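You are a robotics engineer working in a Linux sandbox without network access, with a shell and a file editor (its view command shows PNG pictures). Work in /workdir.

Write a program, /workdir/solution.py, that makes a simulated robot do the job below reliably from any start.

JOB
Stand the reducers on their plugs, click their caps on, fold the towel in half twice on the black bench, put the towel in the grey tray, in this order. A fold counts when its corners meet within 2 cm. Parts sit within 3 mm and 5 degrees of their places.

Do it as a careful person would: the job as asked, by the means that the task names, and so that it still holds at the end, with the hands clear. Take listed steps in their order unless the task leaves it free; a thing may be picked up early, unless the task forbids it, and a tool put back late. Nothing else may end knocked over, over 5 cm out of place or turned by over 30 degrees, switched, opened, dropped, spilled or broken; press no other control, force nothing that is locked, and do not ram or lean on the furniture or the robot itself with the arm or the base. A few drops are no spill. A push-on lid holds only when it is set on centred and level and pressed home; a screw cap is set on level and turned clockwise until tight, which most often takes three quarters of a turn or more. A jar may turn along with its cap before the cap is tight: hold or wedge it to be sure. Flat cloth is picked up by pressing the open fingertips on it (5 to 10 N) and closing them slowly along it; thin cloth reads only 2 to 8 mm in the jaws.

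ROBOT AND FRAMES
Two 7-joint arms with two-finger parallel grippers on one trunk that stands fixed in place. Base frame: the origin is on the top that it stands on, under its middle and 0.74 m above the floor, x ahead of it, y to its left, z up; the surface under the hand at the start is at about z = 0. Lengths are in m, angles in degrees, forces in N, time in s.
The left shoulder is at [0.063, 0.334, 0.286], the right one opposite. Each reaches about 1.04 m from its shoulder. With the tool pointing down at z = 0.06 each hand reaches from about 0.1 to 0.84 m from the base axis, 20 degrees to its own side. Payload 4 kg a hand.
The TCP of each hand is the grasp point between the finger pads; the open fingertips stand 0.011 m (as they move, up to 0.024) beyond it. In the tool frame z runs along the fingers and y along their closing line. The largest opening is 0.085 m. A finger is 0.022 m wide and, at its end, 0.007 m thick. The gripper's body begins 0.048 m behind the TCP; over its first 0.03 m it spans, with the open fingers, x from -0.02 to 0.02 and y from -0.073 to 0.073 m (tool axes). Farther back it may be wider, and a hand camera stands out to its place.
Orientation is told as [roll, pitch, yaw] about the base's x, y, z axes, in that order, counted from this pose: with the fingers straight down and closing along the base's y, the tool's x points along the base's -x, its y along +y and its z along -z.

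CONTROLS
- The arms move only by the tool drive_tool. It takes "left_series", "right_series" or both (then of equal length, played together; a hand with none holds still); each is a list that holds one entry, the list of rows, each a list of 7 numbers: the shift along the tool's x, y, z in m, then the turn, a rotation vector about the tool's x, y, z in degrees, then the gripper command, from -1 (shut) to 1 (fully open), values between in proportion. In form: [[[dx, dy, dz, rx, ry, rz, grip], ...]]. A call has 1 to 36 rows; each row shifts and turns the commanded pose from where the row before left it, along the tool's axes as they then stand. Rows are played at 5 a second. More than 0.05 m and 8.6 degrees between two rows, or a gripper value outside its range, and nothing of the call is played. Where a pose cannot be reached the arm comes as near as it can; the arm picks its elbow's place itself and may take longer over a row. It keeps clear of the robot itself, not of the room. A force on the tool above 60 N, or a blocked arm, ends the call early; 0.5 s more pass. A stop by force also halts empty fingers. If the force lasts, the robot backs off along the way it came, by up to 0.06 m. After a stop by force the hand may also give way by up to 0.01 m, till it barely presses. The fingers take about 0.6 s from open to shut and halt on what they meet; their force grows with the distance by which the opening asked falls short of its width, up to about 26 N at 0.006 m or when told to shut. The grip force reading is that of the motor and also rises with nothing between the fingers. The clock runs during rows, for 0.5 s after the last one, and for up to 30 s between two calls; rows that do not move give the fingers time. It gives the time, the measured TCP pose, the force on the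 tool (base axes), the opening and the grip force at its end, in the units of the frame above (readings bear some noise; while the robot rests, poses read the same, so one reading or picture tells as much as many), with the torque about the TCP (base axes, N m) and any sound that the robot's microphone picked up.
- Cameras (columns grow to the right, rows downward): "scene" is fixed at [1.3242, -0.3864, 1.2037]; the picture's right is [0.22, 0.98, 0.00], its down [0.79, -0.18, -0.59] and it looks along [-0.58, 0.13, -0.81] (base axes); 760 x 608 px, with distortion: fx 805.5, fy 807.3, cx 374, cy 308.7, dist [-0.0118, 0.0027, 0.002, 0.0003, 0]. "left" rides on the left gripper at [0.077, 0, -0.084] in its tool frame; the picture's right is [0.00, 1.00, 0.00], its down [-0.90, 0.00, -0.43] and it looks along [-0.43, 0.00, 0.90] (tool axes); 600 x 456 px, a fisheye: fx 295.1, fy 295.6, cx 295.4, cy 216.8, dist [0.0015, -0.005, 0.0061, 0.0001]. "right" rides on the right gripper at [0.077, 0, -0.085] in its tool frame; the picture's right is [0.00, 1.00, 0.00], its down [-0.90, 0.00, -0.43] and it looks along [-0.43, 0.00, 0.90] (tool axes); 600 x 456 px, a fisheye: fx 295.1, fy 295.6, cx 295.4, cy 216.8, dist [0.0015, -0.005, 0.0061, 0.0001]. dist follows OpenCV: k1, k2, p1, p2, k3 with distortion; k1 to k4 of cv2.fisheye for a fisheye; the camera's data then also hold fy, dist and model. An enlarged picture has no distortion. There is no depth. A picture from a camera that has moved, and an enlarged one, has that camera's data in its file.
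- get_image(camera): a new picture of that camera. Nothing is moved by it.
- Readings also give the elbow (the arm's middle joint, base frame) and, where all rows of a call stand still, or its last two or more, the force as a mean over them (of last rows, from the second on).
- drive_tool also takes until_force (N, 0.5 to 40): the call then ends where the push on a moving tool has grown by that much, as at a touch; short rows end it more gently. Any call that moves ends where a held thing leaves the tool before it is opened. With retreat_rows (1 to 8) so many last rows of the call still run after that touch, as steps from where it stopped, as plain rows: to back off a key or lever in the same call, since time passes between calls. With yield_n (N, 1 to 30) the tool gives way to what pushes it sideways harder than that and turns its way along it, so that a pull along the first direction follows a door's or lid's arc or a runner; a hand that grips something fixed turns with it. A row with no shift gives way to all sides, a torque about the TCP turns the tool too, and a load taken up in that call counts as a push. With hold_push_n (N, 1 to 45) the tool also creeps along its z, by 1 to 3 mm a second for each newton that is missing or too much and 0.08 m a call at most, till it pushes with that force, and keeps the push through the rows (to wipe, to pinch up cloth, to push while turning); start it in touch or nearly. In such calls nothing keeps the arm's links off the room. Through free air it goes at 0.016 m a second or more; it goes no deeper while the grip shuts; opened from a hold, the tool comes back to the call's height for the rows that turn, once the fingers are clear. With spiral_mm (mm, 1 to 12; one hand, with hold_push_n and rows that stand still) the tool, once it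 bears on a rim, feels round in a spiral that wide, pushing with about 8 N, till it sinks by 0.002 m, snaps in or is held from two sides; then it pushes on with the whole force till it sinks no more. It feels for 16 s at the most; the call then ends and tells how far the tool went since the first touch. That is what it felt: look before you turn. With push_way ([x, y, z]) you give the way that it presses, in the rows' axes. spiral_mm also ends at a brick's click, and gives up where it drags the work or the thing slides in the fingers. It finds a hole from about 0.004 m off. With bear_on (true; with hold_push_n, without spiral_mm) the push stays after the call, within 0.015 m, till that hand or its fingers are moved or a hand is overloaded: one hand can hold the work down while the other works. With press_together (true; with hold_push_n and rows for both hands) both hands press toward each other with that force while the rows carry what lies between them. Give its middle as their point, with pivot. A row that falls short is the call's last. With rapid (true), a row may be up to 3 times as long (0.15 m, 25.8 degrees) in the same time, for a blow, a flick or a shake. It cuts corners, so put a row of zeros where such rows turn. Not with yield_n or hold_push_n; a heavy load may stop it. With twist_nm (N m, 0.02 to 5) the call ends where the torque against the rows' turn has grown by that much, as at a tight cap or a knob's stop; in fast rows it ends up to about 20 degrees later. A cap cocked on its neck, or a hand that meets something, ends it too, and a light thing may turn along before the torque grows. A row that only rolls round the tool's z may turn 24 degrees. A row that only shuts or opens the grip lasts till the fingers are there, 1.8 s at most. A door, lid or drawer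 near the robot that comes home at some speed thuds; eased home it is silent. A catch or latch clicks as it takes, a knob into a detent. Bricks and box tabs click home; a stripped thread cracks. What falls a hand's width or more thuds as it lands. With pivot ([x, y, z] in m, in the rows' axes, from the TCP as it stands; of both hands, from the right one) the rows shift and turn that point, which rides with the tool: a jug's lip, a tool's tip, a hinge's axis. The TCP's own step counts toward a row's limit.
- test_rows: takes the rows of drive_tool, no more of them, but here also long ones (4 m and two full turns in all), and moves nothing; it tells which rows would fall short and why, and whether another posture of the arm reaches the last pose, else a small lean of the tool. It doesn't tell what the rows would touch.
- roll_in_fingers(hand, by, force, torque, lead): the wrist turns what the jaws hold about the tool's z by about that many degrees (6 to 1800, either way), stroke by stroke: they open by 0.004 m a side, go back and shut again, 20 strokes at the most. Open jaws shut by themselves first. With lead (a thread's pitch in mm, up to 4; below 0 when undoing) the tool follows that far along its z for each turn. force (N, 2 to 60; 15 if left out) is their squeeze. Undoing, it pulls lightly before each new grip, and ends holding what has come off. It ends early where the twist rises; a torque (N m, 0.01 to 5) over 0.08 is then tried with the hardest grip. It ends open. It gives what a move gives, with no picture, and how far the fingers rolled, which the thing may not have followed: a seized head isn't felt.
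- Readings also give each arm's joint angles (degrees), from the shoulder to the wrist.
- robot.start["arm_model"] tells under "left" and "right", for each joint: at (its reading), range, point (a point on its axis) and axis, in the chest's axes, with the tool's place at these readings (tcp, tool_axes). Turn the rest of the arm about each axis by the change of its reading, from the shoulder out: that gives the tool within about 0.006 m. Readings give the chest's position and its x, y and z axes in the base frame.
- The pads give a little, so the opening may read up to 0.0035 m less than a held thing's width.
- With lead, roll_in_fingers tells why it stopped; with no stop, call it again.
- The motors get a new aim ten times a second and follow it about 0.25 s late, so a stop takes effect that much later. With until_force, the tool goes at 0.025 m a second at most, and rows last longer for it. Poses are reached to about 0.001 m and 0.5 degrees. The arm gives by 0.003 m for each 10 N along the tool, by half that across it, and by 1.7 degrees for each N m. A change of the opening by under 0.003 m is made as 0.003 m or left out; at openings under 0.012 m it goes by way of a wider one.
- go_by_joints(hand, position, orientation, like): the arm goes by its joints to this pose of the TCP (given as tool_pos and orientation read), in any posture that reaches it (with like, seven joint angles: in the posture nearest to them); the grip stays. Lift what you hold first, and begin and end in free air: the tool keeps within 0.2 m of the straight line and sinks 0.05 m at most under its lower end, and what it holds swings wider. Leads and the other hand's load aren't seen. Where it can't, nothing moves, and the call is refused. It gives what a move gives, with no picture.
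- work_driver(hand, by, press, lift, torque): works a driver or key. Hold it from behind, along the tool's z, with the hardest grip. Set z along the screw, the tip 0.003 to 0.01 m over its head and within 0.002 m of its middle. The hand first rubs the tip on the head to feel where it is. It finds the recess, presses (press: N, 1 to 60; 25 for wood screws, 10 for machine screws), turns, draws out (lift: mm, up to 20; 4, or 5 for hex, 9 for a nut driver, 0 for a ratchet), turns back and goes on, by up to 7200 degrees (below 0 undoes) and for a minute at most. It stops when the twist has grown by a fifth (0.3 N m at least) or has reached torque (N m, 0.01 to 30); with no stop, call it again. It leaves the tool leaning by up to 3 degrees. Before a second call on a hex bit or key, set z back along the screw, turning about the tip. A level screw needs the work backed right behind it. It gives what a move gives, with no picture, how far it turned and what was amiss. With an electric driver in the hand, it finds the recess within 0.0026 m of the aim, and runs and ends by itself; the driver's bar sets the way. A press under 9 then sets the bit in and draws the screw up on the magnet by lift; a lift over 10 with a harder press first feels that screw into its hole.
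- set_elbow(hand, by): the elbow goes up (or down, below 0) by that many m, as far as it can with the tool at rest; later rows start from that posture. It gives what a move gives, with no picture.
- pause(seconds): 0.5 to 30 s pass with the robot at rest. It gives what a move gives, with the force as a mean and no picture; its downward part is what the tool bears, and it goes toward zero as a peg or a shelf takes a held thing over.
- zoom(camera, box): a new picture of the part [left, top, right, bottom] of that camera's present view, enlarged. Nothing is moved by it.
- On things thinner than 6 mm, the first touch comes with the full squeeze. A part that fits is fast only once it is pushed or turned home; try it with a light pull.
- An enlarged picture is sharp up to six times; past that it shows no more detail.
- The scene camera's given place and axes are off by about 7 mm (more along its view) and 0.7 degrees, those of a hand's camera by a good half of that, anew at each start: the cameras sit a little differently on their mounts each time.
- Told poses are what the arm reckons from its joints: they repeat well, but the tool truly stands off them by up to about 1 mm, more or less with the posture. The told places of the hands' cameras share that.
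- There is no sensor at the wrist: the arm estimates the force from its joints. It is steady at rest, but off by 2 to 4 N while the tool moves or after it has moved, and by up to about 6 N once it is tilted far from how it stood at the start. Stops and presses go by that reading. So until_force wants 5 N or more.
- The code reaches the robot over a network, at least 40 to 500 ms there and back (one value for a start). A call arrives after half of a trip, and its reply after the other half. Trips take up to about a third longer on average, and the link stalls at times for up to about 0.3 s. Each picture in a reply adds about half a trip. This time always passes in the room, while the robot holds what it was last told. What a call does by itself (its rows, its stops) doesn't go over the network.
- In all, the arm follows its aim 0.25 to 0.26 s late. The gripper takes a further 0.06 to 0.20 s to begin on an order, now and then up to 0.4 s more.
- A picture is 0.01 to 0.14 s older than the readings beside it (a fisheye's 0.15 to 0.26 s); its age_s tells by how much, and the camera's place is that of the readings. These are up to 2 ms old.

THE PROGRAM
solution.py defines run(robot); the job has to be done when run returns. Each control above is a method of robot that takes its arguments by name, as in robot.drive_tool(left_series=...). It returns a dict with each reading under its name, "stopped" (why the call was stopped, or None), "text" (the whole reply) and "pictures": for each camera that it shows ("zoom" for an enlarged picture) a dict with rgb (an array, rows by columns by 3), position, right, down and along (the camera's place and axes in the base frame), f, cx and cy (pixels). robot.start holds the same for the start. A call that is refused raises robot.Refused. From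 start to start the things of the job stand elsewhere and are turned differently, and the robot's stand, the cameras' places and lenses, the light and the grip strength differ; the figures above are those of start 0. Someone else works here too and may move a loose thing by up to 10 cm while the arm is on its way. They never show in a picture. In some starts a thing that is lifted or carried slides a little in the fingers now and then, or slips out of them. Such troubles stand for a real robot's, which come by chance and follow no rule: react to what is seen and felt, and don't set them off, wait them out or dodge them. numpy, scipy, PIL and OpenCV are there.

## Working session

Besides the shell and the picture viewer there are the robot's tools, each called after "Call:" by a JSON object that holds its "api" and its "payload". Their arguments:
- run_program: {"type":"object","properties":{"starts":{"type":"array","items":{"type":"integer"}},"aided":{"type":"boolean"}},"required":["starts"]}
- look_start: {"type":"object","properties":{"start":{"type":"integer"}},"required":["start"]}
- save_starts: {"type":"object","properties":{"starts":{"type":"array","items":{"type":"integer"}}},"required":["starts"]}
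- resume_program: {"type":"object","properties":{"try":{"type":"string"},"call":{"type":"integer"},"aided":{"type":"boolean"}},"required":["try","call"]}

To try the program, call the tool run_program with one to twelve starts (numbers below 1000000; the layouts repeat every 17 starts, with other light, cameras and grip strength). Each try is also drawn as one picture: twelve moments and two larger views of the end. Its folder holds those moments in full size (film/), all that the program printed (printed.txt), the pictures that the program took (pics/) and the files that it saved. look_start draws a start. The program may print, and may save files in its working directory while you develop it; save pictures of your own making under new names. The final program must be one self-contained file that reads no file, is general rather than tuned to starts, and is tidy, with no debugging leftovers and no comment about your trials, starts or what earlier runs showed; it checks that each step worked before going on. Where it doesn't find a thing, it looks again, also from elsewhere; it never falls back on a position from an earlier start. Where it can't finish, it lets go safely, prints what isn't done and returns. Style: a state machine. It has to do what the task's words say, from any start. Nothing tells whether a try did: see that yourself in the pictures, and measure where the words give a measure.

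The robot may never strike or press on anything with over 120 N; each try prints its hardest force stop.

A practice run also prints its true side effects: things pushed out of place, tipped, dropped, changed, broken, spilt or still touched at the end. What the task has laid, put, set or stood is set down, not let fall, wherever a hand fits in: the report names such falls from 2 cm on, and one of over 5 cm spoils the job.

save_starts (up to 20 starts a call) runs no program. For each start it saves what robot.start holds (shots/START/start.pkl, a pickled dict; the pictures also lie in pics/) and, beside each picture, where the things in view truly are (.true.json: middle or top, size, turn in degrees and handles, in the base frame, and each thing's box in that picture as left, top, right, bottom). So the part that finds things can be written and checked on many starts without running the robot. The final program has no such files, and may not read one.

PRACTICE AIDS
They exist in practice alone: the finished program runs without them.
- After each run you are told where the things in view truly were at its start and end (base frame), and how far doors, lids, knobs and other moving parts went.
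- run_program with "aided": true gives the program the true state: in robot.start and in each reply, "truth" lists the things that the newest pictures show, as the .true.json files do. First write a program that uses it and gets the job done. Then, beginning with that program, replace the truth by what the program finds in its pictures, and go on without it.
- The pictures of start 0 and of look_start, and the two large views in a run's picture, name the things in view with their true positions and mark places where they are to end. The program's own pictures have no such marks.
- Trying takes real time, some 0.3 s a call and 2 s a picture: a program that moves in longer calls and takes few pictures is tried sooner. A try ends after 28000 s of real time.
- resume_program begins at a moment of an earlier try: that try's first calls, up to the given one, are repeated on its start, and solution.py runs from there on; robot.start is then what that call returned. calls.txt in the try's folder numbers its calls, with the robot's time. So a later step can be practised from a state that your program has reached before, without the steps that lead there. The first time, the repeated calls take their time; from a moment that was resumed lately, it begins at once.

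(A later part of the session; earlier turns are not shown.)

```bash
cd /workdir; cat dev/src/30_body.py dev/src/40_fit.py; cat dev/exp_fit.py
```

```text
# ---------------------------------------------------------------- the robot

class Body:
    """The robot's arms, grippers and cameras."""

    def __init__(self, robot):
        self.robot = robot
        self.reading = robot.start
        self.opening = {hand: OPEN for hand in HANDS}
        self.mounts = {camera: np.zeros(6) for camera in ("scene",) + HANDS}
        self.shoulder, self.wrist_sense = {}, {}
        for hand in HANDS:
            model = robot.start["arm_model"][hand]
            points = np.array(model["point"])
            self.shoulder[hand] = points[1] + robot.start["chest position"]
            self.wrist_sense[hand] = np.sign(np.dot(model["axis"][6], np.array(model["tool_axes"])[2]))
            self.upper_arm, self.forearm = norm(points[3] - points[1]), norm(points[5] - points[3])
            self.hand_length = norm(points[5] - model["tcp"])

    def place(self, hand):
        return np.array(self.reading[f"{hand}_tool_pos"], float)

    def axes(self, hand):
        return Rotation.from_euler("xyz", self.reading[f"{hand}_orientation"], degrees=True).as_matrix() @ TOOL_DOWN

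    def width(self, hand):
        return self.reading[f"{hand}_width"]

    def force(self, hand):
        return np.array(self.reading[f"{hand}_force"], float)

    def pose(self, hand):
        """The measured pose; its yaw counts whole turns as the last joint does."""
        pose = np.r_[self.place(hand), tool_angles(self.axes(hand))]
        wound = self.middle_yaw(hand, pose) - self.wrist_sense[hand] * self.reading[f"{hand}_joint angles"][6]
        pose[3] = wound + wrap(pose[3] - wound)
        return pose

    def middle_yaw(self, hand, place):
        """The yaw at which the last joint is in the middle of its range."""
        return bearing(np.asarray(place)[..., :2] - self.shoulder[hand][:2]) + 180.0

    def arm(self, hand, poses):
        """Wrist and elbow for these poses, and the room in metres that is left to the arm's limits."""
        along = tool_axes(poses)[..., 2]
        wrist = poses[..., :3] - self.hand_length * along
        span = wrist - self.shoulder[hand]
        length = np.clip(norm(span), 0.15, self.upper_arm + self.forearm - 1e-4)
        ahead = (length ** 2 + self.upper_arm ** 2 - self.forearm ** 2) / (2 * length)
        aside = unit(UP - unit(span) * unit(span)[..., 2:])
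        elbow = self.shoulder[hand] + unit(span) * ahead[..., None] + aside * np.sqrt(self.upper_arm ** 2 - ahead ** 2)[..., None]
        bend = np.degrees(np.arccos(np.clip(np.sum(unit(wrist - elbow) * along, -1), -1, 1)))
        wound = np.abs(poses[..., 3] - self.middle_yaw(hand, poses))
        limits = [self.upper_arm + self.forearm - 0.012 - norm(span), norm(span) - 0.255, norm(span[..., :2]) - 0.15,
                  (112 - bend) * 0.003, (bend - 12) * 0.003, (150 - wound) * 0.002]
        return wrist, elbow, np.min(limits, 0)

    def view(self, camera, picture=None):
        """A new picture of that camera, or one that was taken with the present readings."""
        picture = picture or self.robot.get_image(camera=camera)["pictures"][camera]
        tool = (self.place(camera), self.axes(camera), self.width(camera)) if camera in HANDS else None
        return View(picture, camera, tool).mount(self.mounts[camera])

    def rows(self, tracks, openings):
        rows = []
        for before, after, opening in zip(tracks[:-1], tracks[1:], openings):
            axes = tool_axes(before)
            turn = Rotation.from_matrix(axes.T @ tool_axes(after)).as_rotvec(degrees=True)
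            grip = np.clip(2 * opening / OPEN - 1, -1, 1)
            rows.append([float(v) for v in (*((after[:3] - before[:3]) @ axes), *turn, grip)])
        return rows

    def move(self, paths, speed=0.2, openings=None, rest=1, least=1, **options):
        """Drive each hand through its poses, leg by leg and together, then stand still for some rows.

        Openings are reached gradually over the first leg. Returns why the call was stopped, if it was.
        """
        paths = {hand: np.atleast_2d(np.array(path, float)) for hand, path in paths.items()}
        tracks = {hand: [self.pose(hand)] for hand in paths}
        grips = {hand: [] for hand in paths}
        for leg in range(len(next(iter(paths.values())))):
            steps = {hand: paths[hand][leg] - tracks[hand][-1] for hand in paths}
            count = max(max(norm(step[:3]) / (0.2 * speed), norm(step[3:]) / 8.0) for step in steps.values())
            count = max(int(np.ceil(count - 1e-6)), least)
            for hand, step in steps.items():
                wanted = (openings or {}).get(hand, self.opening[hand])
                tracks[hand] += list(tracks[hand][-1] + np.outer(np.arange(1, count + 1) / count, step))
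                grips[hand] += list(np.linspace(self.opening[hand], wanted, count + 1)[1:])
                self.opening[hand] = wanted
        rows = {hand: self.rows(track + track[-1:] * rest, grips[hand] + grips[hand][-1:] * rest) for hand, track in tracks.items()}
        return self.play(rows, **options)

    def play(self, rows, **options):
        for first in range(0, len(next(iter(rows.values()))), 36):
            self.reading = self.robot.drive_tool(**{f"{hand}_series": [part[first:first + 36]] for hand, part in rows.items()}, **options)
            if self.reading["stopped"]:
                break
        return self.reading["stopped"]

    def stay(self, hands, rows=1, **options):
        return self.move({hand: self.pose(hand) for hand in hands}, rest=rows - 1, **options)

    def grip(self, openings, rows=1, **options):
        """Bring the fingers to these openings over so many rows, with the hands at rest."""
        return self.move({hand: self.pose(hand) for hand in openings}, openings=openings, least=rows, **options)

    def settle(self, hand, pose):
        """Go to a pose close by, and take out what the arm falls short of it."""
        for _ in range(3):
            miss = pose - self.pose(hand)
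            if norm(miss[:2]) < 0.0004 and abs(miss[2]) < 0.001 and norm(miss[3:]) < 0.5:
                break
            self.move({hand: pose}, speed=0.08)

    def lift(self, hand, by, speed=0.12):
        return self.move({hand: shifted(self.pose(hand), [0, 0, by])}, speed=speed)

    def lower(self, hand, z, force, speed=0.02):
        """Go straight down to this height; True if the hand met something on the way."""
        return bool(self.move({hand: raised(self.pose(hand), z)}, speed=speed, until_force=force))

    def elbow_up(self, hand):
        short = self.arm(hand, self.pose(hand))[1][2] - self.reading[f"{hand}_elbow"][2]
        if short > 0.025:
            self.reading = self.robot.set_elbow(hand=hand, by=float(short))


def hand_balls(width):
    """Balls [x, y, z, radius], in the tool's frame, that cover a hand at this opening."""
    gap, tip = width / 2, tip_reach(width)
    finger = [(-0.007, gap + 0.004, tip - 0.005, 0.005), (0.007, gap + 0.004, tip - 0.005, 0.005),
              (-0.005, gap + 0.007, tip - 0.022, 0.009), (0.005, gap + 0.007, tip - 0.022, 0.009),
              (0.0, gap + 0.016, tip - 0.046, 0.017), (0.0, gap / 2 + 0.034, -0.068, 0.021)]
    trunk = [(0.0, 0.0, z, 0.046) for z in (-0.1, -0.15, -0.2, -0.25, -0.31)]
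    fittings = [(0.086, 0.0, -0.097, 0.026), (0.056, 0.0, -0.115, 0.02), (0.055, 0.0, -0.19, 0.045), (-0.045, 0.0, -0.105, 0.03)]
    return np.array(finger + [(x, -y, z, r) for x, y, z, r in finger] + trunk + fittings)


class Room:
    """What the hands have to keep clear of, and the choice of poses and ways among it."""

    def __init__(self, body):
        self.body = body
        self.leaflet = None
        self.posts = np.zeros((0, 4))

    def balls(self, hand, poses, width):
        """Middles and radii of balls over the hand, then over the arm, and the room to the arm's limits."""
        local = hand_balls(width)
        middles = poses[..., None, :3] + np.einsum("...ij,kj->...ki", tool_axes(poses), local[:, :3])
        wrist, elbow, room = self.body.arm(hand, poses)
        shares = np.linspace(0.2, 1.0, 5)[:, None]
        shoulder = self.body.shoulder[hand]
        limbs = [wrist[..., None, :] + shares * (elbow - wrist)[..., None, :], shoulder + shares * (elbow - shoulder)[..., None, :]]
        return np.concatenate([middles] + limbs, -2), np.r_[local[:, 3], np.full(10, 0.05)], room

    def gaps(self, hand, poses, width, posts=None, other=None):
        """For each pose, the least gap between the arm and things, and the room to the arm's limits.

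        Posts are upright cylinders [x, y, radius, top]; other is the pose of the other hand.
        """
        poses = np.asarray(poses, float)
        middles, radii, room = self.balls(hand, poses, width)
        own = [(*self.body.shoulder[h][:2], 0.06, 0.36) for h in HANDS] + [(0.0, 0.0, 0.06, 0.16), (-0.01, 0.0, 0.035, 1.0)]
        posts = np.concatenate([self.posts if posts is None else np.reshape(posts, (-1, 4)), own])
        near = middles[..., :-10, None, :]
        beside = np.maximum(norm(near[..., :2] - posts[:, :2]) - posts[:, 2], 0.0)
        gap = (np.hypot(beside, np.maximum(near[..., 2] - posts[:, 3], 0.0)).min(-1) - radii[:-10]).min(-1)
        gap = np.minimum(gap, (middles[..., 4:, 2] - radii[4:])[..., radii[4:] > 0.015].min(-1))
        if self.leaflet is not None:
            gap = np.minimum(gap, (self._to_leaflet(middles) - radii).min(-1) - 0.008)
        fellow = HANDS[1 - HANDS.index(hand)]
        others, other_radii, _ = self.balls(fellow, self.body.pose(fellow) if other is None else np.asarray(other), self.body.opening[fellow])
        apart = norm(middles[..., :, None, :] - others[..., None, :, :]) - radii[:, None] - other_radii
        return np.minimum(gap, apart.min((-1, -2)) - 0.01), room

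    def _to_leaflet(self, points):
        local = in_frame(self.leaflet, points)
        depth, height = local[..., 1] + LEAFLET_HALF[1], points[..., 2]
        slope = unit(LEAFLET_SLOPE)
        front = height * -slope[0] - depth * slope[1]
        over = -depth * slope[0] + height * slope[1] - norm(LEAFLET_SLOPE)
        section = np.where((front > 0) & (over > 0), np.hypot(front, over),
                           np.max([front, height - LEAFLET_SLOPE[1], depth - 2 * LEAFLET_HALF[1]], 0))
        return np.hypot(np.maximum(section, 0.0), np.maximum(np.abs(local[..., 0]) - LEAFLET_HALF[0], 0.0))

    def in_sight(self, view, place):
        """Whether the camera sees this place of the bench, and not the leaflet in front of it."""
        return self.leaflet is None or self._to_leaflet(np.linspace(at_height(place, 0.02), view.place, 80)).min() > 0.004

    def strain(self, hand, poses, width, posts=None, other=None, rise=0.06):
        """How awkward it is to work at each pose and to rise from it; 100 and more where it can't be done."""
        poses = np.asarray(poses, float)
        gap, room = np.minimum(self.gaps(hand, poses, width, posts, other),
                               self.gaps(hand, shifted(poses, [0, 0, rise]), width, posts, other))
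        wound = np.abs(poses[..., 3] - self.body.middle_yaw(hand, poses))
        return (600 * np.maximum(0.014 - gap, 0) + 30 * np.maximum(0.04 - gap, 0) + 60 * np.maximum(0.025 - room, 0)
                + (wound / 110) ** 2 + 100 * (gap < 0.001) + (room < 0) * (100 - 1000 * room))

    def way(self, hand, goal, height, width):
        """Poses that lead from where the hand is to the goal: up, across and down."""
        start = self.body.pose(hand)
        aside = across(unit(goal[:2] - start[:2]))
        best = None
        for extra, bow in sorted(itertools.product((0.0, 0.05, 0.12, 0.24), (0.0, -0.08, 0.08, -0.18, 0.18)), key=lambda c: c[0] + abs(c[1])):
            first, last = (raised(pose, max(pose[2], height + extra)) for pose in (start, goal))
            path = [first, shifted((first + last) / 2, bow * aside), last, goal]
            legs = np.concatenate([np.linspace(a, b, 8) for a, b in zip(path[:2], path[1:3])])
            gap, room = self.gaps(hand, legs, width)
            slack = min(gap.min() - min(0.02, gap[0], gap[-1]), room.min() - min(0.0, room[0]))
            if best is None or slack > best[0]:
                best = slack, path
            if slack > -0.001:
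                break
        return [pose for before, pose in zip([start] + best[1], best[1]) if norm(pose - before) > 0.002] or [goal]

    def travel(self, hand, goal, height, opening=None, speed=0.24):
        """Take the hand to the goal, crossing at this height at least."""
        body = self.body
        opening = body.opening[hand] if opening is None else opening
        for _ in range(3):
            path = self.way(hand, goal, height, max(opening, body.width(hand)))
            stopped = body.move({hand: path}, speed=speed, openings={hand: opening}, rest=2)
            miss = body.pose(hand) - goal
            if norm(miss[:3]) < 0.006 and norm(miss[3:]) < 3.0:
                return
            if stopped and "left the tool" in stopped:
                raise Trouble("the load has left the fingers")
            body.elbow_up(hand)
        raise Trouble(f"the {hand} hand doesn't get to its place")


# ---------------------------------------------------------------- reducers and caps

CARRY_HEIGHT = 0.122
FINGER_PLAY = 0.024


class Fitter:
    """Finds the reducers and caps and fits them on the plate."""

    def __init__(self, body, room):
        self.body, self.room = body, room
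        self.hand = "right"
        self.plate = None
        self.loose = []
        self.stood, self.capped = set(), set()
        self.held = None

    def posts(self, but=None, seat=None):
        """The things on the bench as upright cylinders, without one loose part or one seat."""
        posts = []
        for part in self.loose:
            if part is not but:
                posts += [(*part.place, part.kind.radius, 0.012), (*part.place, max(part.kind.grip_width / 2, 0.8 * part.kind.radius), part.kind.height)]
        for index, (size, _) in enumerate(SEATS):
            top = PLATE_TOP + (REDUCERS[size].height + 0.003 if index in self.stood else PLUGS[size].height)
            if index != seat:
                posts.append((*seat_place(self.plate, index), CAPS[size].radius, top))
        rim = grid(np.linspace(-0.104, 0.104, 15), [-0.06, 0.06]).reshape(-1, 2).tolist() + grid([-0.104, 0.104], np.linspace(-0.045, 0.045, 7)).reshape(-1, 2).tolist()
        return np.array(posts + [(*place, 0.011, PLATE_TOP) for place in on_bench(self.plate, rim)])

    def off_plate(self, place):
        return np.any(np.abs(in_frame(self.plate, place)) > PLATE_HALF + 0.008)

    def note(self, view, middle, half=0.3):
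        """Bring the list of loose parts up to date with a picture."""
        def plain(place):
            """Whether a part that stood here could not be missed in the picture."""
            around = at_height(place + 0.03 * ring(8), 0.0)
            return (view.fisheye and norm(place - view.place[:2]) < 0.8 * view.place[2] and np.all(np.abs(place - middle[:2]) < half - 0.04)
                    and view.shows(around).all() and view.shows(around + 0.045 * UP).all())

        seen = find_parts(view, [*REDUCERS.values(), *CAPS.values()], Plan.around(middle, half, 0.0015))
        seen = [p for p in seen if self.off_plate(p.place) and self.room.in_sight(view, p.place)]
        if view.camera == "scene":
            seen = [p for p in seen if all(norm(old.place - p.place) > 0.03 for old in self.loose)]
        kept = [old for old in self.loose if not plain(old.place) and all(norm(old.place - p.place) > 0.03 for p in seen)]
        self.loose = seen + kept
        self.room.posts = self.posts()
        return seen

    def look_pose(self, target, height, turn=0.0):
        """An easy pose, about this much turned from the wrist's middle, whose camera looks at the target."""
        hand = self.hand
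        yaws = self.body.middle_yaw(hand, target) + turn + np.arange(-45.0, 46.0, 15.0)
        options = grid(yaws, np.arange(-30.0, 41.0, 10.0), [0.0, 0.04, 0.08]).reshape(-1, 3)
        poses = np.c_[np.tile(at_height(target, height), (len(options), 1)), options[:, :2], np.zeros(len(options))]
        poses[:, :2] -= heading(options[:, 0] + 180) * (0.1 * height - 0.03) + unit(target[:2] - self.body.shoulder[hand][:2]) * options[:, 2:]
        strain = self.room.strain(hand, poses, OPEN, rise=0.0) + np.abs(options[:, 1]) / 10 + 20 * options[:, 2] + np.abs(options[:, 0] - yaws[3]) / 20
        return poses[strain.argmin()]

    def look(self, target, height, turn=0.0):
        self.room.travel(self.hand, self.look_pose(target, height, turn), height, OPEN)
        return self.body.view(self.hand)

    def calibrate(self):
        """Measure the plate from several sides, which also tells how the hand's camera is mounted."""
        views, plates = [], []
        for height, turn in ((0.26, 0), (0.13, -85), (0.11, 0), (0.13, 85)):
            view = self.look(self.plate[:2], height, turn)
            plate = find_plate(view)
            if plate is not None:
                self.plate = measure_plate(view, plate)[0]
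                views.append(view)
                plates.append(self.plate)
        if len(views) < 3:
            raise Trouble("the plate isn't seen from enough sides")
        self.body.mounts[self.hand], self.plate, fit = calibrate_on_plate(views, plates)
        dbg('calibration', len(views), fit, self.body.mounts[self.hand] * 1e3)
        if fit < 0.6:
            raise Trouble("the views of the plate don't agree")
        return views

    def level_of(self, kind):
        """The height at which the foot of such a part comes to rest on its seat."""
        return PLATE_TOP + (REDUCERS[kind.size].height - 0.010 if kind.colour else 0.0)

    def grip_poses(self, kind, foot, lean):
        """Poses, one for each yaw, at which the fingers hold a part whose foot is here."""
        yaws = self.body.middle_yaw(self.hand, foot) + np.arange(-135.0, 136.0, 7.5)
        poses = np.c_[np.tile(foot, (len(yaws), 1)), yaws, np.full(len(yaws), lean), np.zeros(len(yaws))]
        along = tool_axes(poses)[..., 2]
        tilt = np.radians(abs(lean))
        tips = foot + UP * (kind.grip_height + (0.011 * np.sin(tilt) if kind.colour else 0.004 * np.sin(tilt)))
        pinched = tips[2] + 0.5 * (kind.height - kind.grip_height) * (1 if kind.colour else 1.6)
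        back = (pinched - tips[2]) / np.cos(tilt)
        poses[:, :3] = at_height(foot, pinched) - along * (tip_reach(kind.grip_width) - back)
        return poses

    def choose(self, part, seat):
        """The poses at which to take the part and to fit it; they share their lean."""
        kind, width = part.kind, part.kind.grip_width + FINGER_PLAY
        best = None
        for lean in (0, 6, -6, 12, -12, 18, -18, 24, -24, 30, -30, 36, 42, 48):
            if best and best[0] < abs(lean) / 3:
                break
            takes = self.grip_poses(kind, at_height(part.place, 0.0), lean)
            fits = self.grip_poses(kind, at_height(seat_place(self.plate, seat), self.level_of(kind)), lean)
            strain = (self.room.strain(self.hand, takes, width, self.posts(but=part), rise=0.09)[:, None]
                      + self.room.strain(self.hand, fits, width - 0.008, self.posts(but=part, seat=seat))
                      + np.abs(takes[:, None, 3] - fits[:, 3]) / 150 + abs(lean) / 3)
            take, fit = np.unravel_index(strain.argmin(), strain.shape)
            if best is None or strain.min() < best[0]:
                best = strain.min(), takes[take], fits[fit]
        return best

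    def pick(self, kind, seat):
        """Take a loose part of this kind; returns the pose at which it is to be fitted."""
        body, hand = self.body, self.hand
        options = [(*self.choose(part, seat), part) for part in self.loose if part.kind == kind]
        strain, take, fit, part = min(options, key=lambda o: o[0] + 3 * norm(o[3].place - self.plate[:2]))
        if strain >= 100:
            raise Trouble(f"there is no way to take a {kind.name}")
        above = raised(take, max(take[2] + 0.06, 0.09))
        self.room.travel(hand, above, CARRY_HEIGHT, kind.grip_width + FINGER_PLAY)
        for pose in (above, shifted(take, [0, 0, kind.height - kind.grip_height + 0.012])):
            body.settle(hand, pose)
            view = body.view(hand)
            if pose is above:
                self.note(view, part.place, 0.2)
            place, match = measure_upright(view, kind, part.place, doubt=0.006)
            dbg('look', kind.name, place, (place - part.place) * 1e3, match, take, strain)
            if match < 0.55 or norm(place - part.place) > 0.012:
                self.loose = [p for p in self.loose if norm(p.place - part.place) > 0.005]
                self.room.travel(hand, raised(take, 0.16), 0.16)
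                self.note(body.view(hand), part.place)
                raise Trouble(f"the {kind.name} is no longer where it was")
            take = shifted(take, place - part.place)
            part = Part(kind, place)
        body.settle(hand, raised(take, body.place(hand)[2]))
        if body.lower(hand, take[2], 12.0, speed=0.025) and body.place(hand)[2] > take[2] + 0.003:
            body.lift(hand, 0.06)
            raise Trouble(f"the fingers met something beside the {kind.name}")
        body.settle(hand, take)
        body.grip({hand: kind.grip_width - 0.012}, rows=3, rest=2)
        self.loose = [p for p in self.loose if norm(p.place - part.place) > 0.02]
        self.room.posts = self.posts()
        self.held = kind, (at_height(part.place, 0.0) - body.place(hand)) @ body.axes(hand)
        if not self.holding():
            self.let_go()
            raise Trouble(f"the fingers missed the {kind.name}")
        return fit

    def holding(self):
        return self.held is not None and abs(self.body.width(self.hand) - self.held[0].grip_width + 0.001) < 0.005

    def let_go(self):
        kind, self.held = self.held[0], None
        self.body.grip({self.hand: kind.grip_width + FINGER_PLAY - 0.008}, rows=2)
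        self.body.lift(self.hand, 0.045)

    def foot(self):
        return self.body.place(self.hand) + self.body.axes(self.hand) @ self.held[1]

    def aim(self, seat, fit, gap):
        """Bring the held part over its seat, by a picture that shows both."""
        body, hand, kind = self.body, self.hand, self.held[0]
        view = body.view(hand)
        foot, swing, match = measure_held(view, kind, self.foot())
        dbg('held', (foot - self.foot()) @ body.axes(hand) * 1e3, (foot - body.place(hand)) @ body.axes(hand) * 1e3, swing, match, body.width(hand) * 1e3)
        if not self.holding():
            raise Trouble(f"the {kind.name} has slipped out")
        if match > 0.5:
            self.held = kind, (foot - body.place(hand)) @ body.axes(hand)
        goal = seat_place(self.plate, seat)
        pose = fit.copy()
        pose[:3] = at_height(goal, self.level_of(kind) + gap) - tool_axes(pose) @ self.held[1]
        body.settle(hand, pose)

    def stand(self, seat, fit):
        body, hand, kind = self.body, self.hand, self.held[0]
        self.room.travel(hand, raised(fit, max(fit[2] + 0.035, 0.1)), CARRY_HEIGHT, speed=0.2)
        self.aim(seat, fit, 0.016)
        seated = body.place(hand)[2] - self.foot()[2] + PLATE_TOP
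        body.lower(hand, seated - 0.004, 9.0, speed=0.015)
        dbg('stand', (body.place(hand)[2] - seated) * 1e3, (self.foot()[:2] - seat_place(self.plate, seat)) * 1e3, body.force(hand))
        self.let_go()
        self.stood.add(seat)
        self.room.posts = self.posts()

    def cap(self, seat, fit):
        body, hand, kind = self.body, self.hand, self.held[0]
        self.room.travel(hand, raised(fit, max(fit[2] + 0.035, 0.1)), CARRY_HEIGHT, speed=0.2)
        self.aim(seat, fit, 0.014)
        seated = body.place(hand)[2] - self.foot()[2] + self.level_of(kind)
        def say(what):
            dbg(what, round((body.place(hand)[2] - seated) * 1e3, 1), np.round((self.foot()[:2] - seat_place(self.plate, seat)) * 1e3, 1), body.force(hand), body.width(hand), {k: v for k, v in body.reading.items() if not k.startswith(('left', 'right', 'chest', 'truth', 'pictures', 'text'))})
        body.lower(hand, seated - 0.004, 7.0, speed=0.015)
        say('touch')
        for f in (10, 20, 30):
            body.stay([hand], 5, hold_push_n=f, push_way=[float(v) for v in -body.axes(hand)[2]])
            say(f)
        body.lift(hand, 0.011)
        say('unload')
        self.let_go()
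        self.capped.add(seat)


def run(robot):
    import time
    t0 = time.time()
    body = Body(robot); room = Room(body); fitter = Fitter(body, room)
    first = {c: body.view(c, robot.start["pictures"][c]) for c in ("scene",) + HANDS}
    fitter.plate = find_plate(first["scene"])
    room.leaflet, _ = find_leaflet(first["scene"])
    park = np.array([0.36, 0.36, 0.33, 150, 0, 0])
    body.move({'left': park, 'right': raised(body.pose('right'), 0.34)}, speed=0.24)
    views = fitter.calibrate()
    dbg('mount', np.round(body.mounts['right'], 4), fitter.plate, time.time() - t0)
    lf, sc = find_leaflet(views[0]); dbg(room.leaflet, lf, sc)
    if sc > 3: room.leaflet = lf
    fitter.note(views[0], fitter.plate, 0.5)
    fitter.note(fitter.look(on_bench(fitter.plate, [-0.28, 0.12]), 0.26), fitter.plate, 0.6)
    kinds = [*REDUCERS.values(), *CAPS.values()]
    for c in ('scene', 'left'):
        m = calibrate_on_parts(first[c], find_parts(first[c], kinds, Plan(*BENCH_PART, 0.0015)), fitter.loose)
        dbg(c, m * 1e3 if m is not None else None)
        if m is not None: body.mounts[c] = m
    fitter.note(first['scene'].mount(body.mounts['scene']), fitter.plate, 0.6)
    dbg(len(fitter.loose), [(p.kind.name, np.round(p.place, 3)) for p in fitter.loose])
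    for kinds, step in ((REDUCERS, fitter.stand), (CAPS, fitter.cap)):
        for seat, (size, _) in enumerate(SEATS):
            for attempt in range(3):
                try:
                    fit = fitter.pick(kinds[size], seat)
                    step(seat, fit)
                    break
                except Trouble as e:
                    dbg('TROUBLE', e)
            dbg(body.reading['time'], round(time.time() - t0), body.reading['right_joint angles'])
    fitter.look(fitter.plate[:2], 0.15)
```

```bash
cd /workdir; cat dev/hx.py; cat dev/e18.py; cat dev/e14.py; cat dev/last.sh dev/crop.py dev/lib.py
```

```text
ARM_MODEL = {'left': {'at': [25.22, 37.6, -14.8, 46.68, 9.03, 96.58, 144.01], 'range': [[-175.0, 175.0], [-126.0, 126.0], [-175.0, 175.0], [2.0, 145.0], [-175.0, 175.0], [-117.0, 117.0], [-175.0, 175.0]], 'point': [[0.06, 0.33, -0.1283], [0.0623, 0.3349, 0.0], [0.1811, 0.2859, 0.1667], [0.2935, 0.2262, 0.3344], [0.4572, 0.0995, 0.3592], [0.5422, 0.0375, 0.3713], [0.5421, 0.0374, 0.2039]], 'axis': [[0.0, 0.0, -1.0], [0.4261, 0.9047, 0.0], [0.552, -0.26, 0.7923], [0.5951, 0.7884, -0.1559], [0.8037, -0.584, 0.1144], [0.5878, 0.809, 0.0], [-0.0002, 0.0002, -1.0]], 'slides': [False, False, False, False, False, False, False], 'tcp': [0.5421, 0.0374, 0.0618], 'tool_axes': [[-1.0, 0.0002, 0.0002], [0.0002, 1.0, 0.0002], [-0.0002, 0.0002, -1.0]]}, 'right': {'at': [48.78, 22.23, 84.63, 97.41, -22.43, 81.14, -140.96], 'range': [[-175.0, 175.0], [-126.0, 126.0], [-175.0, 175.0], [2.0, 145.0], [-175.0, 175.0], [-117.0, 117.0], [-175.0, 175.0]], 'point': [[0.06, -0.33, -0.1283], [0.064, -0.3335, 0.0], [0.1213, -0.2779, 0.1948], [0.1772, -0.2132, 0.3871], [0.3405, -0.3381, 0.3525], [0.4219, -0.404, 0.3362], [0.4219, -0.4037, 0.1687]], 'axis': [[0.0, 0.0, 1.0], [-0.7522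, 0.6589, 0.0], [-0.2493, -0.2846, -0.9257], [0.5368, 0.7549, -0.3767], [-0.7671, 0.6226, 0.1544], [0.6302, 0.7764, 0.0003], [0.0001, -0.0004, 1.0]], 'slides': [False, False, False, False, False, False, False], 'tcp': [0.4219, -0.4037, 0.0267], 'tool_axes': [[-1.0, 0.0005, 0.0001], [0.0005, 1.0, 0.0004], [-0.0001, 0.0004, -1.0]]}}
import time as _time
_T0 = _time.time()

def dev_body(robot):
    robot.start.setdefault("arm_model", ARM_MODEL)
    robot.start.setdefault("chest position", [-0.0002, -0.0, 0.2858])
    body = Body(robot)
    for h in HANDS:
        w = body.width(h)
        body.opening[h] = OPEN if w > 0.08 else 0.0 if w < 0.015 else w
    return body

def say(body, what, hands=HANDS):
    r = body.reading
    dbg('%.1f (%d)' % (r['time'], _time.time() - _T0), what, *[x for h in hands for x in (h[0], body.pose(h), 'F', body.force(h).round(1), 'w%.1f' % (body.width(h) * 1e3))], (r['stopped'] or '')[:70], r.get('heard') or '')

def towel(body, cam='scene'):
    r = body.robot.get_image(camera=cam)
    t = [x for x in r.get('truth', []) if x['name'] == 'towel']
    if not t: return None
    t = t[0]
    c = np.array(t['own_corners'])
    dbg('  towel', c, 'sides', norm(c - np.roll(c, -1, 0)), 'diag', norm(c[:2] - c[2:]), {k: v for k, v in t.items() if k not in ('name', 'own_corners', 'corners', 'box')})
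    return c

def uv(u, v): return u * heading(135) + v * heading(45)

def easy(body, hand, xyz, yaw=None):
    """Least-lean pose that the arm reaches at this place."""
    mid = body.middle_yaw(hand, xyz)
    yaws = [mid] if yaw is None else [y for y in yaw + 180 * np.arange(-3, 4) if abs(y - mid) < 140]
    o = grid(yaws, np.arange(-60., 61, 5)).reshape(-1, 2)
    poses = np.c_[np.tile(xyz, (len(o), 1)), o, np.zeros(len(o))]
    room = body.arm(hand, poses)[2]
    return poses[(np.abs(o[:, 1]) + 3000 * np.maximum(0.012 - room, 0) + np.abs(o[:, 0] - mid) / 100).argmin()]

def pinch(body, hand, xy, yaw, opening=0.04, over=0.12, pics=False):
    pose = easy(body, hand, np.r_[xy, 0.03], yaw)
    pose[:3] = np.r_[xy, 0.011 * np.sin(np.radians(abs(pose[4])))] - tool_axes(pose)[:, 2] * tip_reach(opening)
    body.move({hand: [raised(body.pose(hand), max(over, body.place(hand)[2])), raised(pose, over), shifted(pose, [0, 0, 0.008])]}, openings={hand: opening})
    if pics: towel(body, hand)
    down = [float(v) for v in -body.axes(hand)[2]]
    body.stay([hand], 2, hold_push_n=8, push_way=down); say(body, 'pressed', [hand])
    body.grip({hand: 0.0}, rows=5, hold_push_n=8, push_way=down); say(body, 'shut', [hand])
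    body.lift(hand, 0.025); say(body, 'lifted', [hand])
    if pics: towel(body, hand)

PARK = {'left': np.array([0.36, 0.36, 0.33, 150, 0, 0]), 'right': np.array([0.5, -0.45, 0.36, 170, 0, 0])}
def park(body, hand):
    body.move({hand: [raised(body.pose(hand), max(0.2, body.place(hand)[2])), PARK[hand]]}, speed=0.24)
def top(body, hand, xy=None):
    p = easy(body, hand, np.r_[uv(-0.42, 0.16) if xy is None else xy, 0.3])
    p[:2] -= 0.02 * heading(p[3] + 180)
    body.move({hand: [raised(body.pose(hand), max(0.15, body.place(hand)[2])), p]}, speed=0.24, openings={hand: OPEN})
    return towel(body, hand)

def corners(body):
    r = body.robot.get_image(camera='scene')
    return np.array([x for x in r['truth'] if x['name'] == 'towel'][0]['own_corners'])

def upright(body, hand, xyz, yaw):
    mid = body.middle_yaw(hand, xyz)
    return np.r_[xyz, mid + (yaw - mid + 90) % 180 - 90, 0, 0]

def pinch2(body, where, opening=0.03, inset=0.008, keep=True, force=6, over=0.12):
    """where: hand -> (xy, inward direction in degrees[, yaw]); the inner finger stays put"""
    P = {h: upright(body, h, np.r_[w[0] + inset * heading(w[1]), tip_reach(opening) + 0.0015], w[1] + 90) for h, w in where.items()}
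    for h, w in where.items():
        if len(w) > 2: P[h][3] = w[2]
    body.move({h: [raised(body.pose(h), max(over, body.place(h)[2])), raised(P[h], over), raised(P[h], 0.04), P[h]] for h in P}, openings={h: opening for h in P})
    body.move({h: shifted(body.pose(h), heading(where[h][1]) * opening / 2 * keep) for h in P}, openings={h: 0.0 for h in P}, least=5, hold_push_n=force)
    say(body, 'shut', list(P))
    body.move({h: raised(body.pose(h), 0.04) for h in P})
    return {h: body.pose(h) for h in P}

def bis(c, k): return bearing(unit(c[k - 1, :2] - c[k, :2]) + unit(c[(k + 1) % 4, :2] - c[k, :2]))

def duo(body, legs, **k):
    """legs: list of (left xyz, right xyz, left yaw, right yaw)"""
    def p(h, xyz, yaw):
        o = grid(np.arange(-50., 51, 5), np.arange(-50., 51, 5)).reshape(-1, 2)
        poses = np.c_[np.tile(np.r_[xyz, yaw], (len(o), 1)), o]
        poses[:, :3] -= tool_axes(poses)[..., 2] * 0.024
        return poses[(norm(o) + 3000 * np.maximum(0.008 - body.arm(h, poses)[2], 0)).argmin()]
    body.move({'left': [p('left', l[0], l[2]) for l in legs], 'right': [p('right', l[1], l[3]) for l in legs]}, **k)
    say(body, 'duo')

def take(body, K, over=0.2):
    todo = dict(K)
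    for inset, opening in ((0.012, 0.04), (0.014, 0.055), (0.02, 0.06)):
        c = corners(body)
        pinch2(body, {h: (c[k, :2], bis(c, k)) for h, k in todo.items()}, opening, inset, False, 8, over)
        todo = {h: k for h, k in todo.items() if body.width(h) < 0.0007}
        over = 0.05
        if not todo: break
    return {h: body.pose(h) for h in K}

def stretch(body, gap, leg):
    for k in range(10):
        d = unit(body.place('left') - body.place('right'))
        if (body.force('right') - body.force('left')) @ d > 5: break
        gap += 0.008
        duo(body, [leg(gap)], speed=0.1, rest=2)
    dbg('gap', gap - 0.012)
    return gap - 0.012

def meet(c):
    dbg('   meet 0-3', (c[0] - c[3]) * 1e3, '1-2', (c[1] - c[2]) * 1e3, '0-1', (c[0] - c[1]) * 1e3, '3-2', (c[3] - c[2]) * 1e3, 'max %.1f' % (1e3 * norm(c[:, None] - c).max()))

def arch(body, A, B, Y0, Y1, apex, end=0.008, speed=0.12, upto=1.0, start=0.0):
    S = [0.0, 0.1, 0.3, 0.5, 0.7, 0.88, 0.96, 1.0]; Z = [0.015, 0.3 * apex, 0.8 * apex, apex, 0.75 * apex, 0.3 * apex, 0.02, end]
    duo(body, [(np.r_[A[0] + s * (B[0] - A[0]), z], np.r_[A[1] + s * (B[1] - A[1]), z], Y0[0] + s * (Y1[0] - Y0[0]), Y0[1] + s * (Y1[1] - Y0[1])) for s, z in zip(S, Z) if start < s <= upto], speed=speed)

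def release(body, w=0.016):
    body.grip({h: w for h in HANDS}, rest=1)
    body.move({h: [shifted(body.pose(h), [0, 0, 0.03]), raised(body.pose(h), 0.14)] for h in HANDS}, speed=0.12)

def pinch3(body, W, opening=0.04, force=8, over=0.12, rows=5):
    """W: hand -> (xy, yaw)"""
    P = {h: np.r_[w[0], tip_reach(opening) + 0.004, w[1], 0, 0] for h, w in W.items()}
    body.move({h: [raised(body.pose(h), max(over, body.place(h)[2])), raised(P[h], over), raised(P[h], 0.045)] for h in P}, openings={h: opening for h in P}, rest=2)
    body.move(P, speed=0.06, rest=2); say(body, 'down', list(P))
    body.stay(list(P), 2, hold_push_n=force); say(body, 'pressed', list(P))
    body.grip({h: 0.0 for h in P}, rows=rows, hold_push_n=force)
    say(body, 'shut', list(P))
    return {h: body.pose(h) for h in P}

def pair(P):
    d = P['left'][:2] - P['right'][:2]; a0 = bearing(d); gap = norm(d)
    def leg(mid, ang, z, g=gap): return (np.r_[mid + heading(ang) * g / 2, z], np.r_[mid - heading(ang) * g / 2, z], P['left'][3] + ang - a0, P['right'][3] + ang - a0)
    return leg, (P['left'][:2] + P['right'][:2]) / 2, a0, gap

def lay(body, leg, end, ang, way, hang, drag=0.04, z=0.008):
    w = heading(way)
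    duo(body, [leg(end - w * (hang + drag + 0.02), ang, hang + 0.03)], speed=0.12, rest=4)
    duo(body, [leg(end - w * (hang + drag - 0.03), ang, hang - 0.02), leg(end - w * (0.02 + drag / 2), ang, 0.03), leg(end, ang, z)], speed=0.1)

def pinch4(body, W, opening=0.044, force=6, over=0.12, rows=5, part=0.013, rise=0.0035):
    """W: hand -> (xy, yaw)"""
    c0 = corners(body)
    P = {h: np.r_[w[0], tip_reach(opening) + 0.001, w[1], 0, 0] for h, w in W.items()}
    body.move({h: [raised(body.pose(h), max(over, body.place(h)[2])), raised(P[h], over), raised(P[h], 0.04)] for h in P}, openings={h: opening for h in P}, rest=1)
    body.move(P, speed=0.06, rest=1)
    body.stay(list(P), 5, hold_push_n=force)
    body.grip({h: part for h in P}, rows=rows, hold_push_n=force)
    say(body, 'part', list(P)); dbg('   moved', (corners(body) - c0) * 1e3)
    body.move({h: shifted(body.pose(h), [0, 0, rise]) for h in P}, rest=0)
    say(body, 'risen', list(P))
    body.grip({h: 0.0 for h in P}, rest=0)
    say(body, 'shut', list(P)); dbg('   moved', (corners(body) - c0) * 1e3)
    return {h: body.pose(h) for h in P}

MOUNT = np.array([0.253, 3.5, -2.5, 0.428, 3.7, 1.5]) / 1e3
def survey(body, xy, z=0.36):
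    body.mounts['right'] = MOUNT
    p = easy(body, 'right', np.r_[xy, z]); p[:2] += 0.04 * heading(p[3] + 180)
    body.move({'right': [raised(body.pose('right'), max(0.15, body.place('right')[2])), p]}, speed=0.24, openings={'right': OPEN}, rest=2)
    o = Outline.find(body.view('right')); k, stray = o.corners()
    dbg('outline', k, 'stray %.1f' % (stray * 1e3), norm(k - np.roll(k, -1, 0)) * 1e3, o.hidden.sum())
    return k

def near_yaw(body, hand, xy, yaw):
    mid = body.middle_yaw(hand, xy)
    return mid + wrap(yaw - mid)

def ears(body, k):
    c = corners(body)
    dbg('   ears', [np.r_[p[:2] - k[norm(k - p[:2]).argmin()], p[2]] * 1e3 for p in c])

def pinch5(body, W, opening=0.044, force=6, over=0.12, rows=5, part=0.013, rise=0.0):
    P = {h: np.r_[w[0], tip_reach(opening) + 0.001, w[1], 0, 0] for h, w in W.items()}
    body.move({h: [raised(body.pose(h), max(over, body.place(h)[2])), raised(P[h], over), raised(P[h], 0.04)] for h in P}, openings={h: opening for h in P}, rest=1)
    body.move(P, speed=0.06, rest=1)
    body.stay(list(P), 4, hold_push_n=force)
    if rise:
        body.grip({h: part for h in P}, rows=rows, hold_push_n=force, rest=0)
        body.move({h: shifted(body.pose(h), [0, 0, rise]) for h in P}, rest=0)
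        body.grip({h: 0.0 for h in P}, rest=0)
    else:
        body.grip({h: 0.0 for h in P}, rows=rows, hold_push_n=force, rest=0)
    say(body, 'shut', list(P))
    return {h: body.pose(h) for h in P}

def duo2(body, P, legs, **k):
    """legs: (mid, ang, z, gap, tilt, way): tilt leans the hands so that the fingers point back along way"""
    a0 = bearing(P['left'][:2] - P['right'][:2]); paths = {h: [] for h in HANDS}
    for mid, ang, z, gap, tilt, way in legs:
        for h, s in (('left', 1), ('right', -1)):
            p = np.r_[mid + s * heading(ang) * gap / 2, z, P[h][3] + ang - a0, 0, tilt]
            if tool_axes(p)[:2, 2] @ heading(way) > 0: p[5] *= -1
            p[:3] -= tool_axes(p)[:, 2] * 0.024
            paths[h].append(p)
    return body.move(paths, **k)

def offs(c, way, pairs=((0, 3), (1, 2))):
    w = heading(way)
    return [np.array([(c[a] - c[b])[:2] @ w, (c[a] - c[b])[:2] @ across(w), (c[a] - c[b])[2]]) * 1e3 for a, b in pairs]

def lay2(body, P, end, ang, way, hang, gap, drag=0.04, z=0.008, speed=0.1):
    w = heading(way)
    duo2(body, P, [(end - w * (hang + drag + 0.02), ang, hang + 0.03, gap, 0, way)], speed=0.12, rest=4)
    c = corners(body)
    duo2(body, P, [(end - w * (hang + drag - 0.03), ang, hang - 0.02, gap, 0, way), (end - w * (0.02 + drag / 2), ang, 0.03, gap, 0, way), (end, ang, z, gap, 0, way)], speed=speed)
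    return c

def frame(c, way, origin):
    w = heading(way)
    return np.c_[(origin - c[:, :2]) @ w, (c[:, :2] - origin) @ across(w), c[:, 2]] * 1e3

def run(robot):
    body = dev_body(robot)
    k = survey(body, uv(-0.42, 0.25), 0.42); ears(body, k)
    k = np.array([k[norm(k - p[:2]).argmin()] for p in corners(body)])
    side = unit(k[1] - k[0]); a = bearing(side)
    d = 0.194 - 0.0037
    W = {'left': (k[1] + d * unit(k[2] - k[1]) - 0.014 * side, a), 'right': (k[0] + d * unit(k[3] - k[0]) + 0.014 * side, a)}
    c0 = corners(body)
    P = pinch5(body, W, over=0.2, rise=0.003)
    dbg('   moved', frame(corners(body), 225, 0) - frame(c0, 225, 0))
    leg, mid, a0, gap = pair(P)
    duo2(body, P, [(mid, a0, 0.21, gap, 0, 0)], speed=0.12)
    end = uv(-0.44, 0.1)
    c = lay2(body, P, end, 160, 250, 0.178, gap + 0.003)
    dbg('hang', offs(c, 250), 'laid', offs(corners(body), 250))
    release(body, 0.03)
    dbg('free', offs(corners(body), 250)); towel(body, 'left'); towel(body, 'right')
    park(body, 'left'); survey(body, uv(-0.41, 0.18))

def run(robot):
    body = dev_body(robot)
    k = survey(body, uv(-0.41, 0.18))
    m = [(k[0] + k[1]) / 2, (k[2] + k[3]) / 2]
    m.sort(key=lambda p: -p[1])
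    side = unit(m[0] - m[1]); a = bearing(side)
    W = {'left': (m[0] - 0.02 * side, near_yaw(body, 'left', m[0], a + 180)), 'right': (m[1] + 0.013 * side, near_yaw(body, 'right', m[1], a))}
    dbg(W)
    P = pinch4(body, W, over=0.2)
    towel(body, 'left'); c = towel(body, 'right')
    if min(body.width(h) for h in HANDS) < 0.0006: return
    leg, mid, a0, gap = pair(P)
    duo(body, [leg(mid, a0, 0.18)], speed=0.12, rest=3); meet(towel(body))
    ang = 100
    lay(body, leg, np.array([0.38, -0.14]), ang, ang + 90, 0.13)
    meet(towel(body)); towel(body, 'left'); towel(body, 'right')
    release(body, 0.03)
    meet(towel(body)); towel(body, 'left'); towel(body, 'right')
    park(body, 'left'); survey(body, np.array([0.43, -0.14]), 0.25)
#!/bin/bash
# usage: last.sh FROM COLS WIDTH
cd /workdir; date; R=${RUN:-$(ls -d runs/* | tail -1)}; cat $R/dbg.txt $R/printed.txt | cut -c1-330; python3 dev/tile.py ${2:-4} ${3:-480} $(ls $R/pics/*.png | awk -F/ -v n=$1 '{split($4,a,"_"); if (a[1]+0>n) print}')
import sys,glob
from PIL import Image, ImageDraw
R=sorted(glob.glob('/workdir/runs/*'))[-1]
fs=[f for f in sorted(glob.glob(R+'/pics/*.png')) if int(f.split('/')[-1].split('_')[0])>int(sys.argv[1]) and 'scene' not in f]
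cols=int(sys.argv[2]); box=tuple(map(int,sys.argv[3].split(','))) if len(sys.argv)>3 else (100,170,500,330)
w,h=box[2]-box[0],box[3]-box[1]
W=Image.new('RGB',(cols*w,(len(fs)+cols-1)//cols*h))
for k,f in enumerate(fs):
    W.paste(Image.open(f).crop(box),(k%cols*w,k//cols*h)); ImageDraw.Draw(W).text((k%cols*w+3,k//cols*h+2),f.split('/')[-1][:-4],fill=(255,255,0))
W.save('/workdir/view/t.png')
import glob,os,pickle,json,time,sys
from PIL import Image
for _f in sorted(glob.glob('/workdir/dev/src/*.py')): exec(compile(open(_f).read(),_f,'exec'))
def start(n): return pickle.load(open(f'/workdir/shots/{n}/start.pkl','rb'))
def truth(n):
    T=[]
    for c in ('scene','right','left'):
        for t in json.load(open(f'/workdir/shots/{n}/pics/000_{c}.true.json'))['things']:
            if not any(u['name']==t['name'] and u.get('centre')==t.get('centre') for u in T): T.append(t)
    return T
def sview(s,c):
    tool=None if c=='scene' else (np.array(s[c+'_tool_pos']),Rotation.from_euler('xyz',s[c+'_orientation'],degrees=True).as_matrix()@TOOL_DOWN,s[c+'_width'])
    return View(s['pictures'][c],c,tool)
def loadpic(path):
    d = json.load(open(path[:-4] + '.json')); d['rgb'] = np.array(Image.open(path).convert('RGB')); return d
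CAMAX=np.array([[0,1,0],[-.903,0,-.43],[-.43,0,.903]])
def fview(path,width=0.085,mount=None):
    p=loadpic(path); c=path[:-4].split('_')[-1]; tool=None
    if c in HANDS:
        M=np.array([p['right'],p['down'],p['along']]); R=M.T@CAMAX; tool=(np.array(p['position'])-R@[.077,0,-.0845],R,width)
    v=View(p,c,tool)
    return v.mount(mount) if mount is not None else v
def sheet(ims,cols,out='/workdir/view/t.png',scale=1):
    ims=[np.dstack([i]*3) if i.ndim==2 else i for i in ims]
    h=max(i.shape[0] for i in ims); w=max(i.shape[1] for i in ims); rows=(len(ims)+cols-1)//cols
    W=np.zeros((rows*h,cols*w,3),np.uint8)
    for k,i in enumerate(ims): W[k//cols*h:k//cols*h+i.shape[0],k%cols*w:k%cols*w+i.shape[1]]=np.clip(i,0,255)
    if scale!=1: W=cv2.resize(W,None,fx=scale,fy=scale,interpolation=cv2.INTER_AREA)
    Image.fromarray(W).save(out)
```

```bash
cd /workdir; cat runs/031_start1/dbg.txt; ls runs/031_start1/pics | tail -30; cat shots/1/pics/*scene*.true.json | head -c 3000
```

```text
outline [[0.428 -0.387] [0.712 -0.111] [0.508 0.099] [0.226 -0.174]] stray 10.1 [395.7 293.6 392.9 293.5] 0
   ears [[-0.375 2.4 1.0] [-1.1 -0.474 1.0] [4.1 5.0 5.0] [5.9 14.7 1.0]]
630.5 (23) shut l [0.382 -0.043 0.026 134.2 0.100 0.200] F [-0.800 -1.3 1.9] w2.5 r [0.566 -0.233 0.027 134.3 0.100 0.100] F [-1.4 2.3 1.6] w2.7  
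   moved [[-39.6 17.0 0.000] [-9.9 17.0 0.000] [20.5 -2.1 0.000] [19.1 0.707 0.000]]
hang [[5.2 17.9 5.0] [-9.2 13.7 -4.0]] laid [[10.2 21.8 -9.0] [-8.4 17.2 1.0]]
free [[9.6 20.5 -9.0] [-8.4 17.2 1.0]]
  towel [[0.587 -0.143 0.001] [0.319 -0.026 0.002] [0.300 -0.028 0.001] [0.571 -0.127 0.010]] sides [0.292 0.019 0.289 0.024] diag [0.309 0.272] {'centre': [0.414, -0.166, 0.002], 'top_z': 0.014, 'lies_open': 0.53}
  towel [[0.587 -0.143 0.001] [0.319 -0.026 0.002] [0.300 -0.028 0.001] [0.571 -0.127 0.010]] sides [0.292 0.019 0.289 0.024] diag [0.309 0.272] {'centre': [0.414, -0.166, 0.002], 'top_z': 0.014, 'lies_open': 0.53}
outline [[0.593 -0.134] [0.301 -0.017] [0.238 -0.209] [0.517 -0.310]] stray 12.0 [314.1 202.5 296.6 191.9] 0
445_right.json
445_right.png
447_right.json
447_right.png
448_scene.json
448_scene.png
449_scene.json
449_scene.png
450_scene.json
450_scene.png
457_scene.json
457_scene.png
460_scene.json
460_scene.png
462_scene.json
462_scene.png
465_scene.json
465_scene.png
466_left.json
466_left.png
467_right.json
467_right.png
470_right.json
470_right.png
{"time_s": 0.0, "things": [{"name": "large reducer", "centre": [0.919, -0.383, 0.023], "size": [0.055, 0.055, 0.045], "yaw": 167.0, "tilt": 0, "foot_top_z": [0.0, 0.045], "box": [196, 466, 240, 518]}, {"name": "large reducer", "centre": [0.763, -0.408, 0.023], "size": [0.055, 0.055, 0.045], "yaw": -86.0, "tilt": 0, "foot_top_z": [0.0, 0.045], "box": [207, 382, 245, 427]}, {"name": "large reducer", "centre": [0.711, -0.279, 0.023], "size": [0.055, 0.055, 0.045], "yaw": 152.0, "tilt": 0, "foot_top_z": [0.0, 0.045], "box": [297, 361, 333, 403]}, {"name": "small reducer", "centre": [0.845, -0.304, 0.02], "size": [0.04, 0.04, 0.04], "yaw": -171.0, "tilt": 0, "foot_top_z": [0.0, 0.04], "box": [273, 430, 302, 469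]}, {"name": "small reducer", "centre": [0.821, -0.53, 0.02], "size": [0.04, 0.04, 0.04], "yaw": 50.0, "tilt": 0, "foot_top_z": [0.0, 0.04], "box": [115, 413, 147, 451]}, {"name": "small reducer", "centre": [0.766, -0.215, 0.02], "size": [0.04, 0.04, 0.04], "yaw": -1.0, "tilt": 0, "foot_top_z": [0.0, 0.04], "box": [340, 391, 367, 428]}, {"name": "red dust cap", "centre": [0.618, -0.243, 0.006], "size": [0.046, 0.046, 0.012], "yaw": 142.0, "tilt": 0, "foot_top_z": [0.0, 0.012], "box": [329, 338, 357, 362]}, {"name": "red dust cap", "centre": [0.638, -0.123, 0.006], "size": [0.046, 0.046, 0.012], "yaw": -48.0, "tilt": 0, "foot_top_z": [0.0, 0.012], "box": [400, 348, 428, 371]}, {"name": "red dust cap", "centre": [0.502, -0.314, 0.006], "size": [0.046, 0.046, 0.012], "yaw": -46.0, "tilt": 0, "foot_top_z": [0.0, 0.012], "box": [296, 298, 321, 318]}, {"name": "yellow dust cap", "centre": [0.463, -0.251, 0.006], "size": [0.036, 0.036, 0.012], "yaw": -55.0, "tilt": 0, "foot_top_z": [0.0, 0.012], "box": [335, 288, 354, 304]}, {"name": "yellow dust cap", "centre": [0.492, -0.057, 0.006], "size": [0.036, 0.036, 0.012], "yaw": 88.0, "tilt": 0, "foot_top_z": [0.0, 0.012], "box": [440, 300, 460, 316]}, {"name": "yellow dust cap", "centre": [0.571, -0.158, 0.006], "size": [0.036, 0.036, 0.012], "yaw": 57.0, "tilt": 0, "foot_top_z": [0.0, 0.012], "box": [383, 324, 404, 343]}, {"name": "towel", "centre": [0.381, -0.154, 0.027], "corners": [[0.369, -0.261, 0.001], [0.456, -0.217, 0.001], [0.422, -0.028, 0.015], [0.322, -0.093, 0.034]], "top_z": 0.094, "own_corners": [[0.456, -0.217, 0.001], [0.369, -0.261, 0.001], [0.374, -0.218, 0.033], [0.412, -0.032, 0.001]], "lies_open": 0.22, "box": [338, 231, 464, 297]}, {"name": "black bench", "top": [0.376, -0.26, 0.0], "size": [1.48, 0.716], "yaw":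 135.0}, {"name": "towel tray", "top": [0.229, 0.1, 0.004], "size": [0.239, 0.239], "yaw": 139.0}, {"name": "fittings leaflet", "centre": [0.471, -0.613, 0.133], "size": [0.42, 0.193, 0.265], "yaw": 149.0, "tilt": 0, "foot_top_z": [0.0, 0.265], "box": [-16, 120, 266, 380]}]}
```

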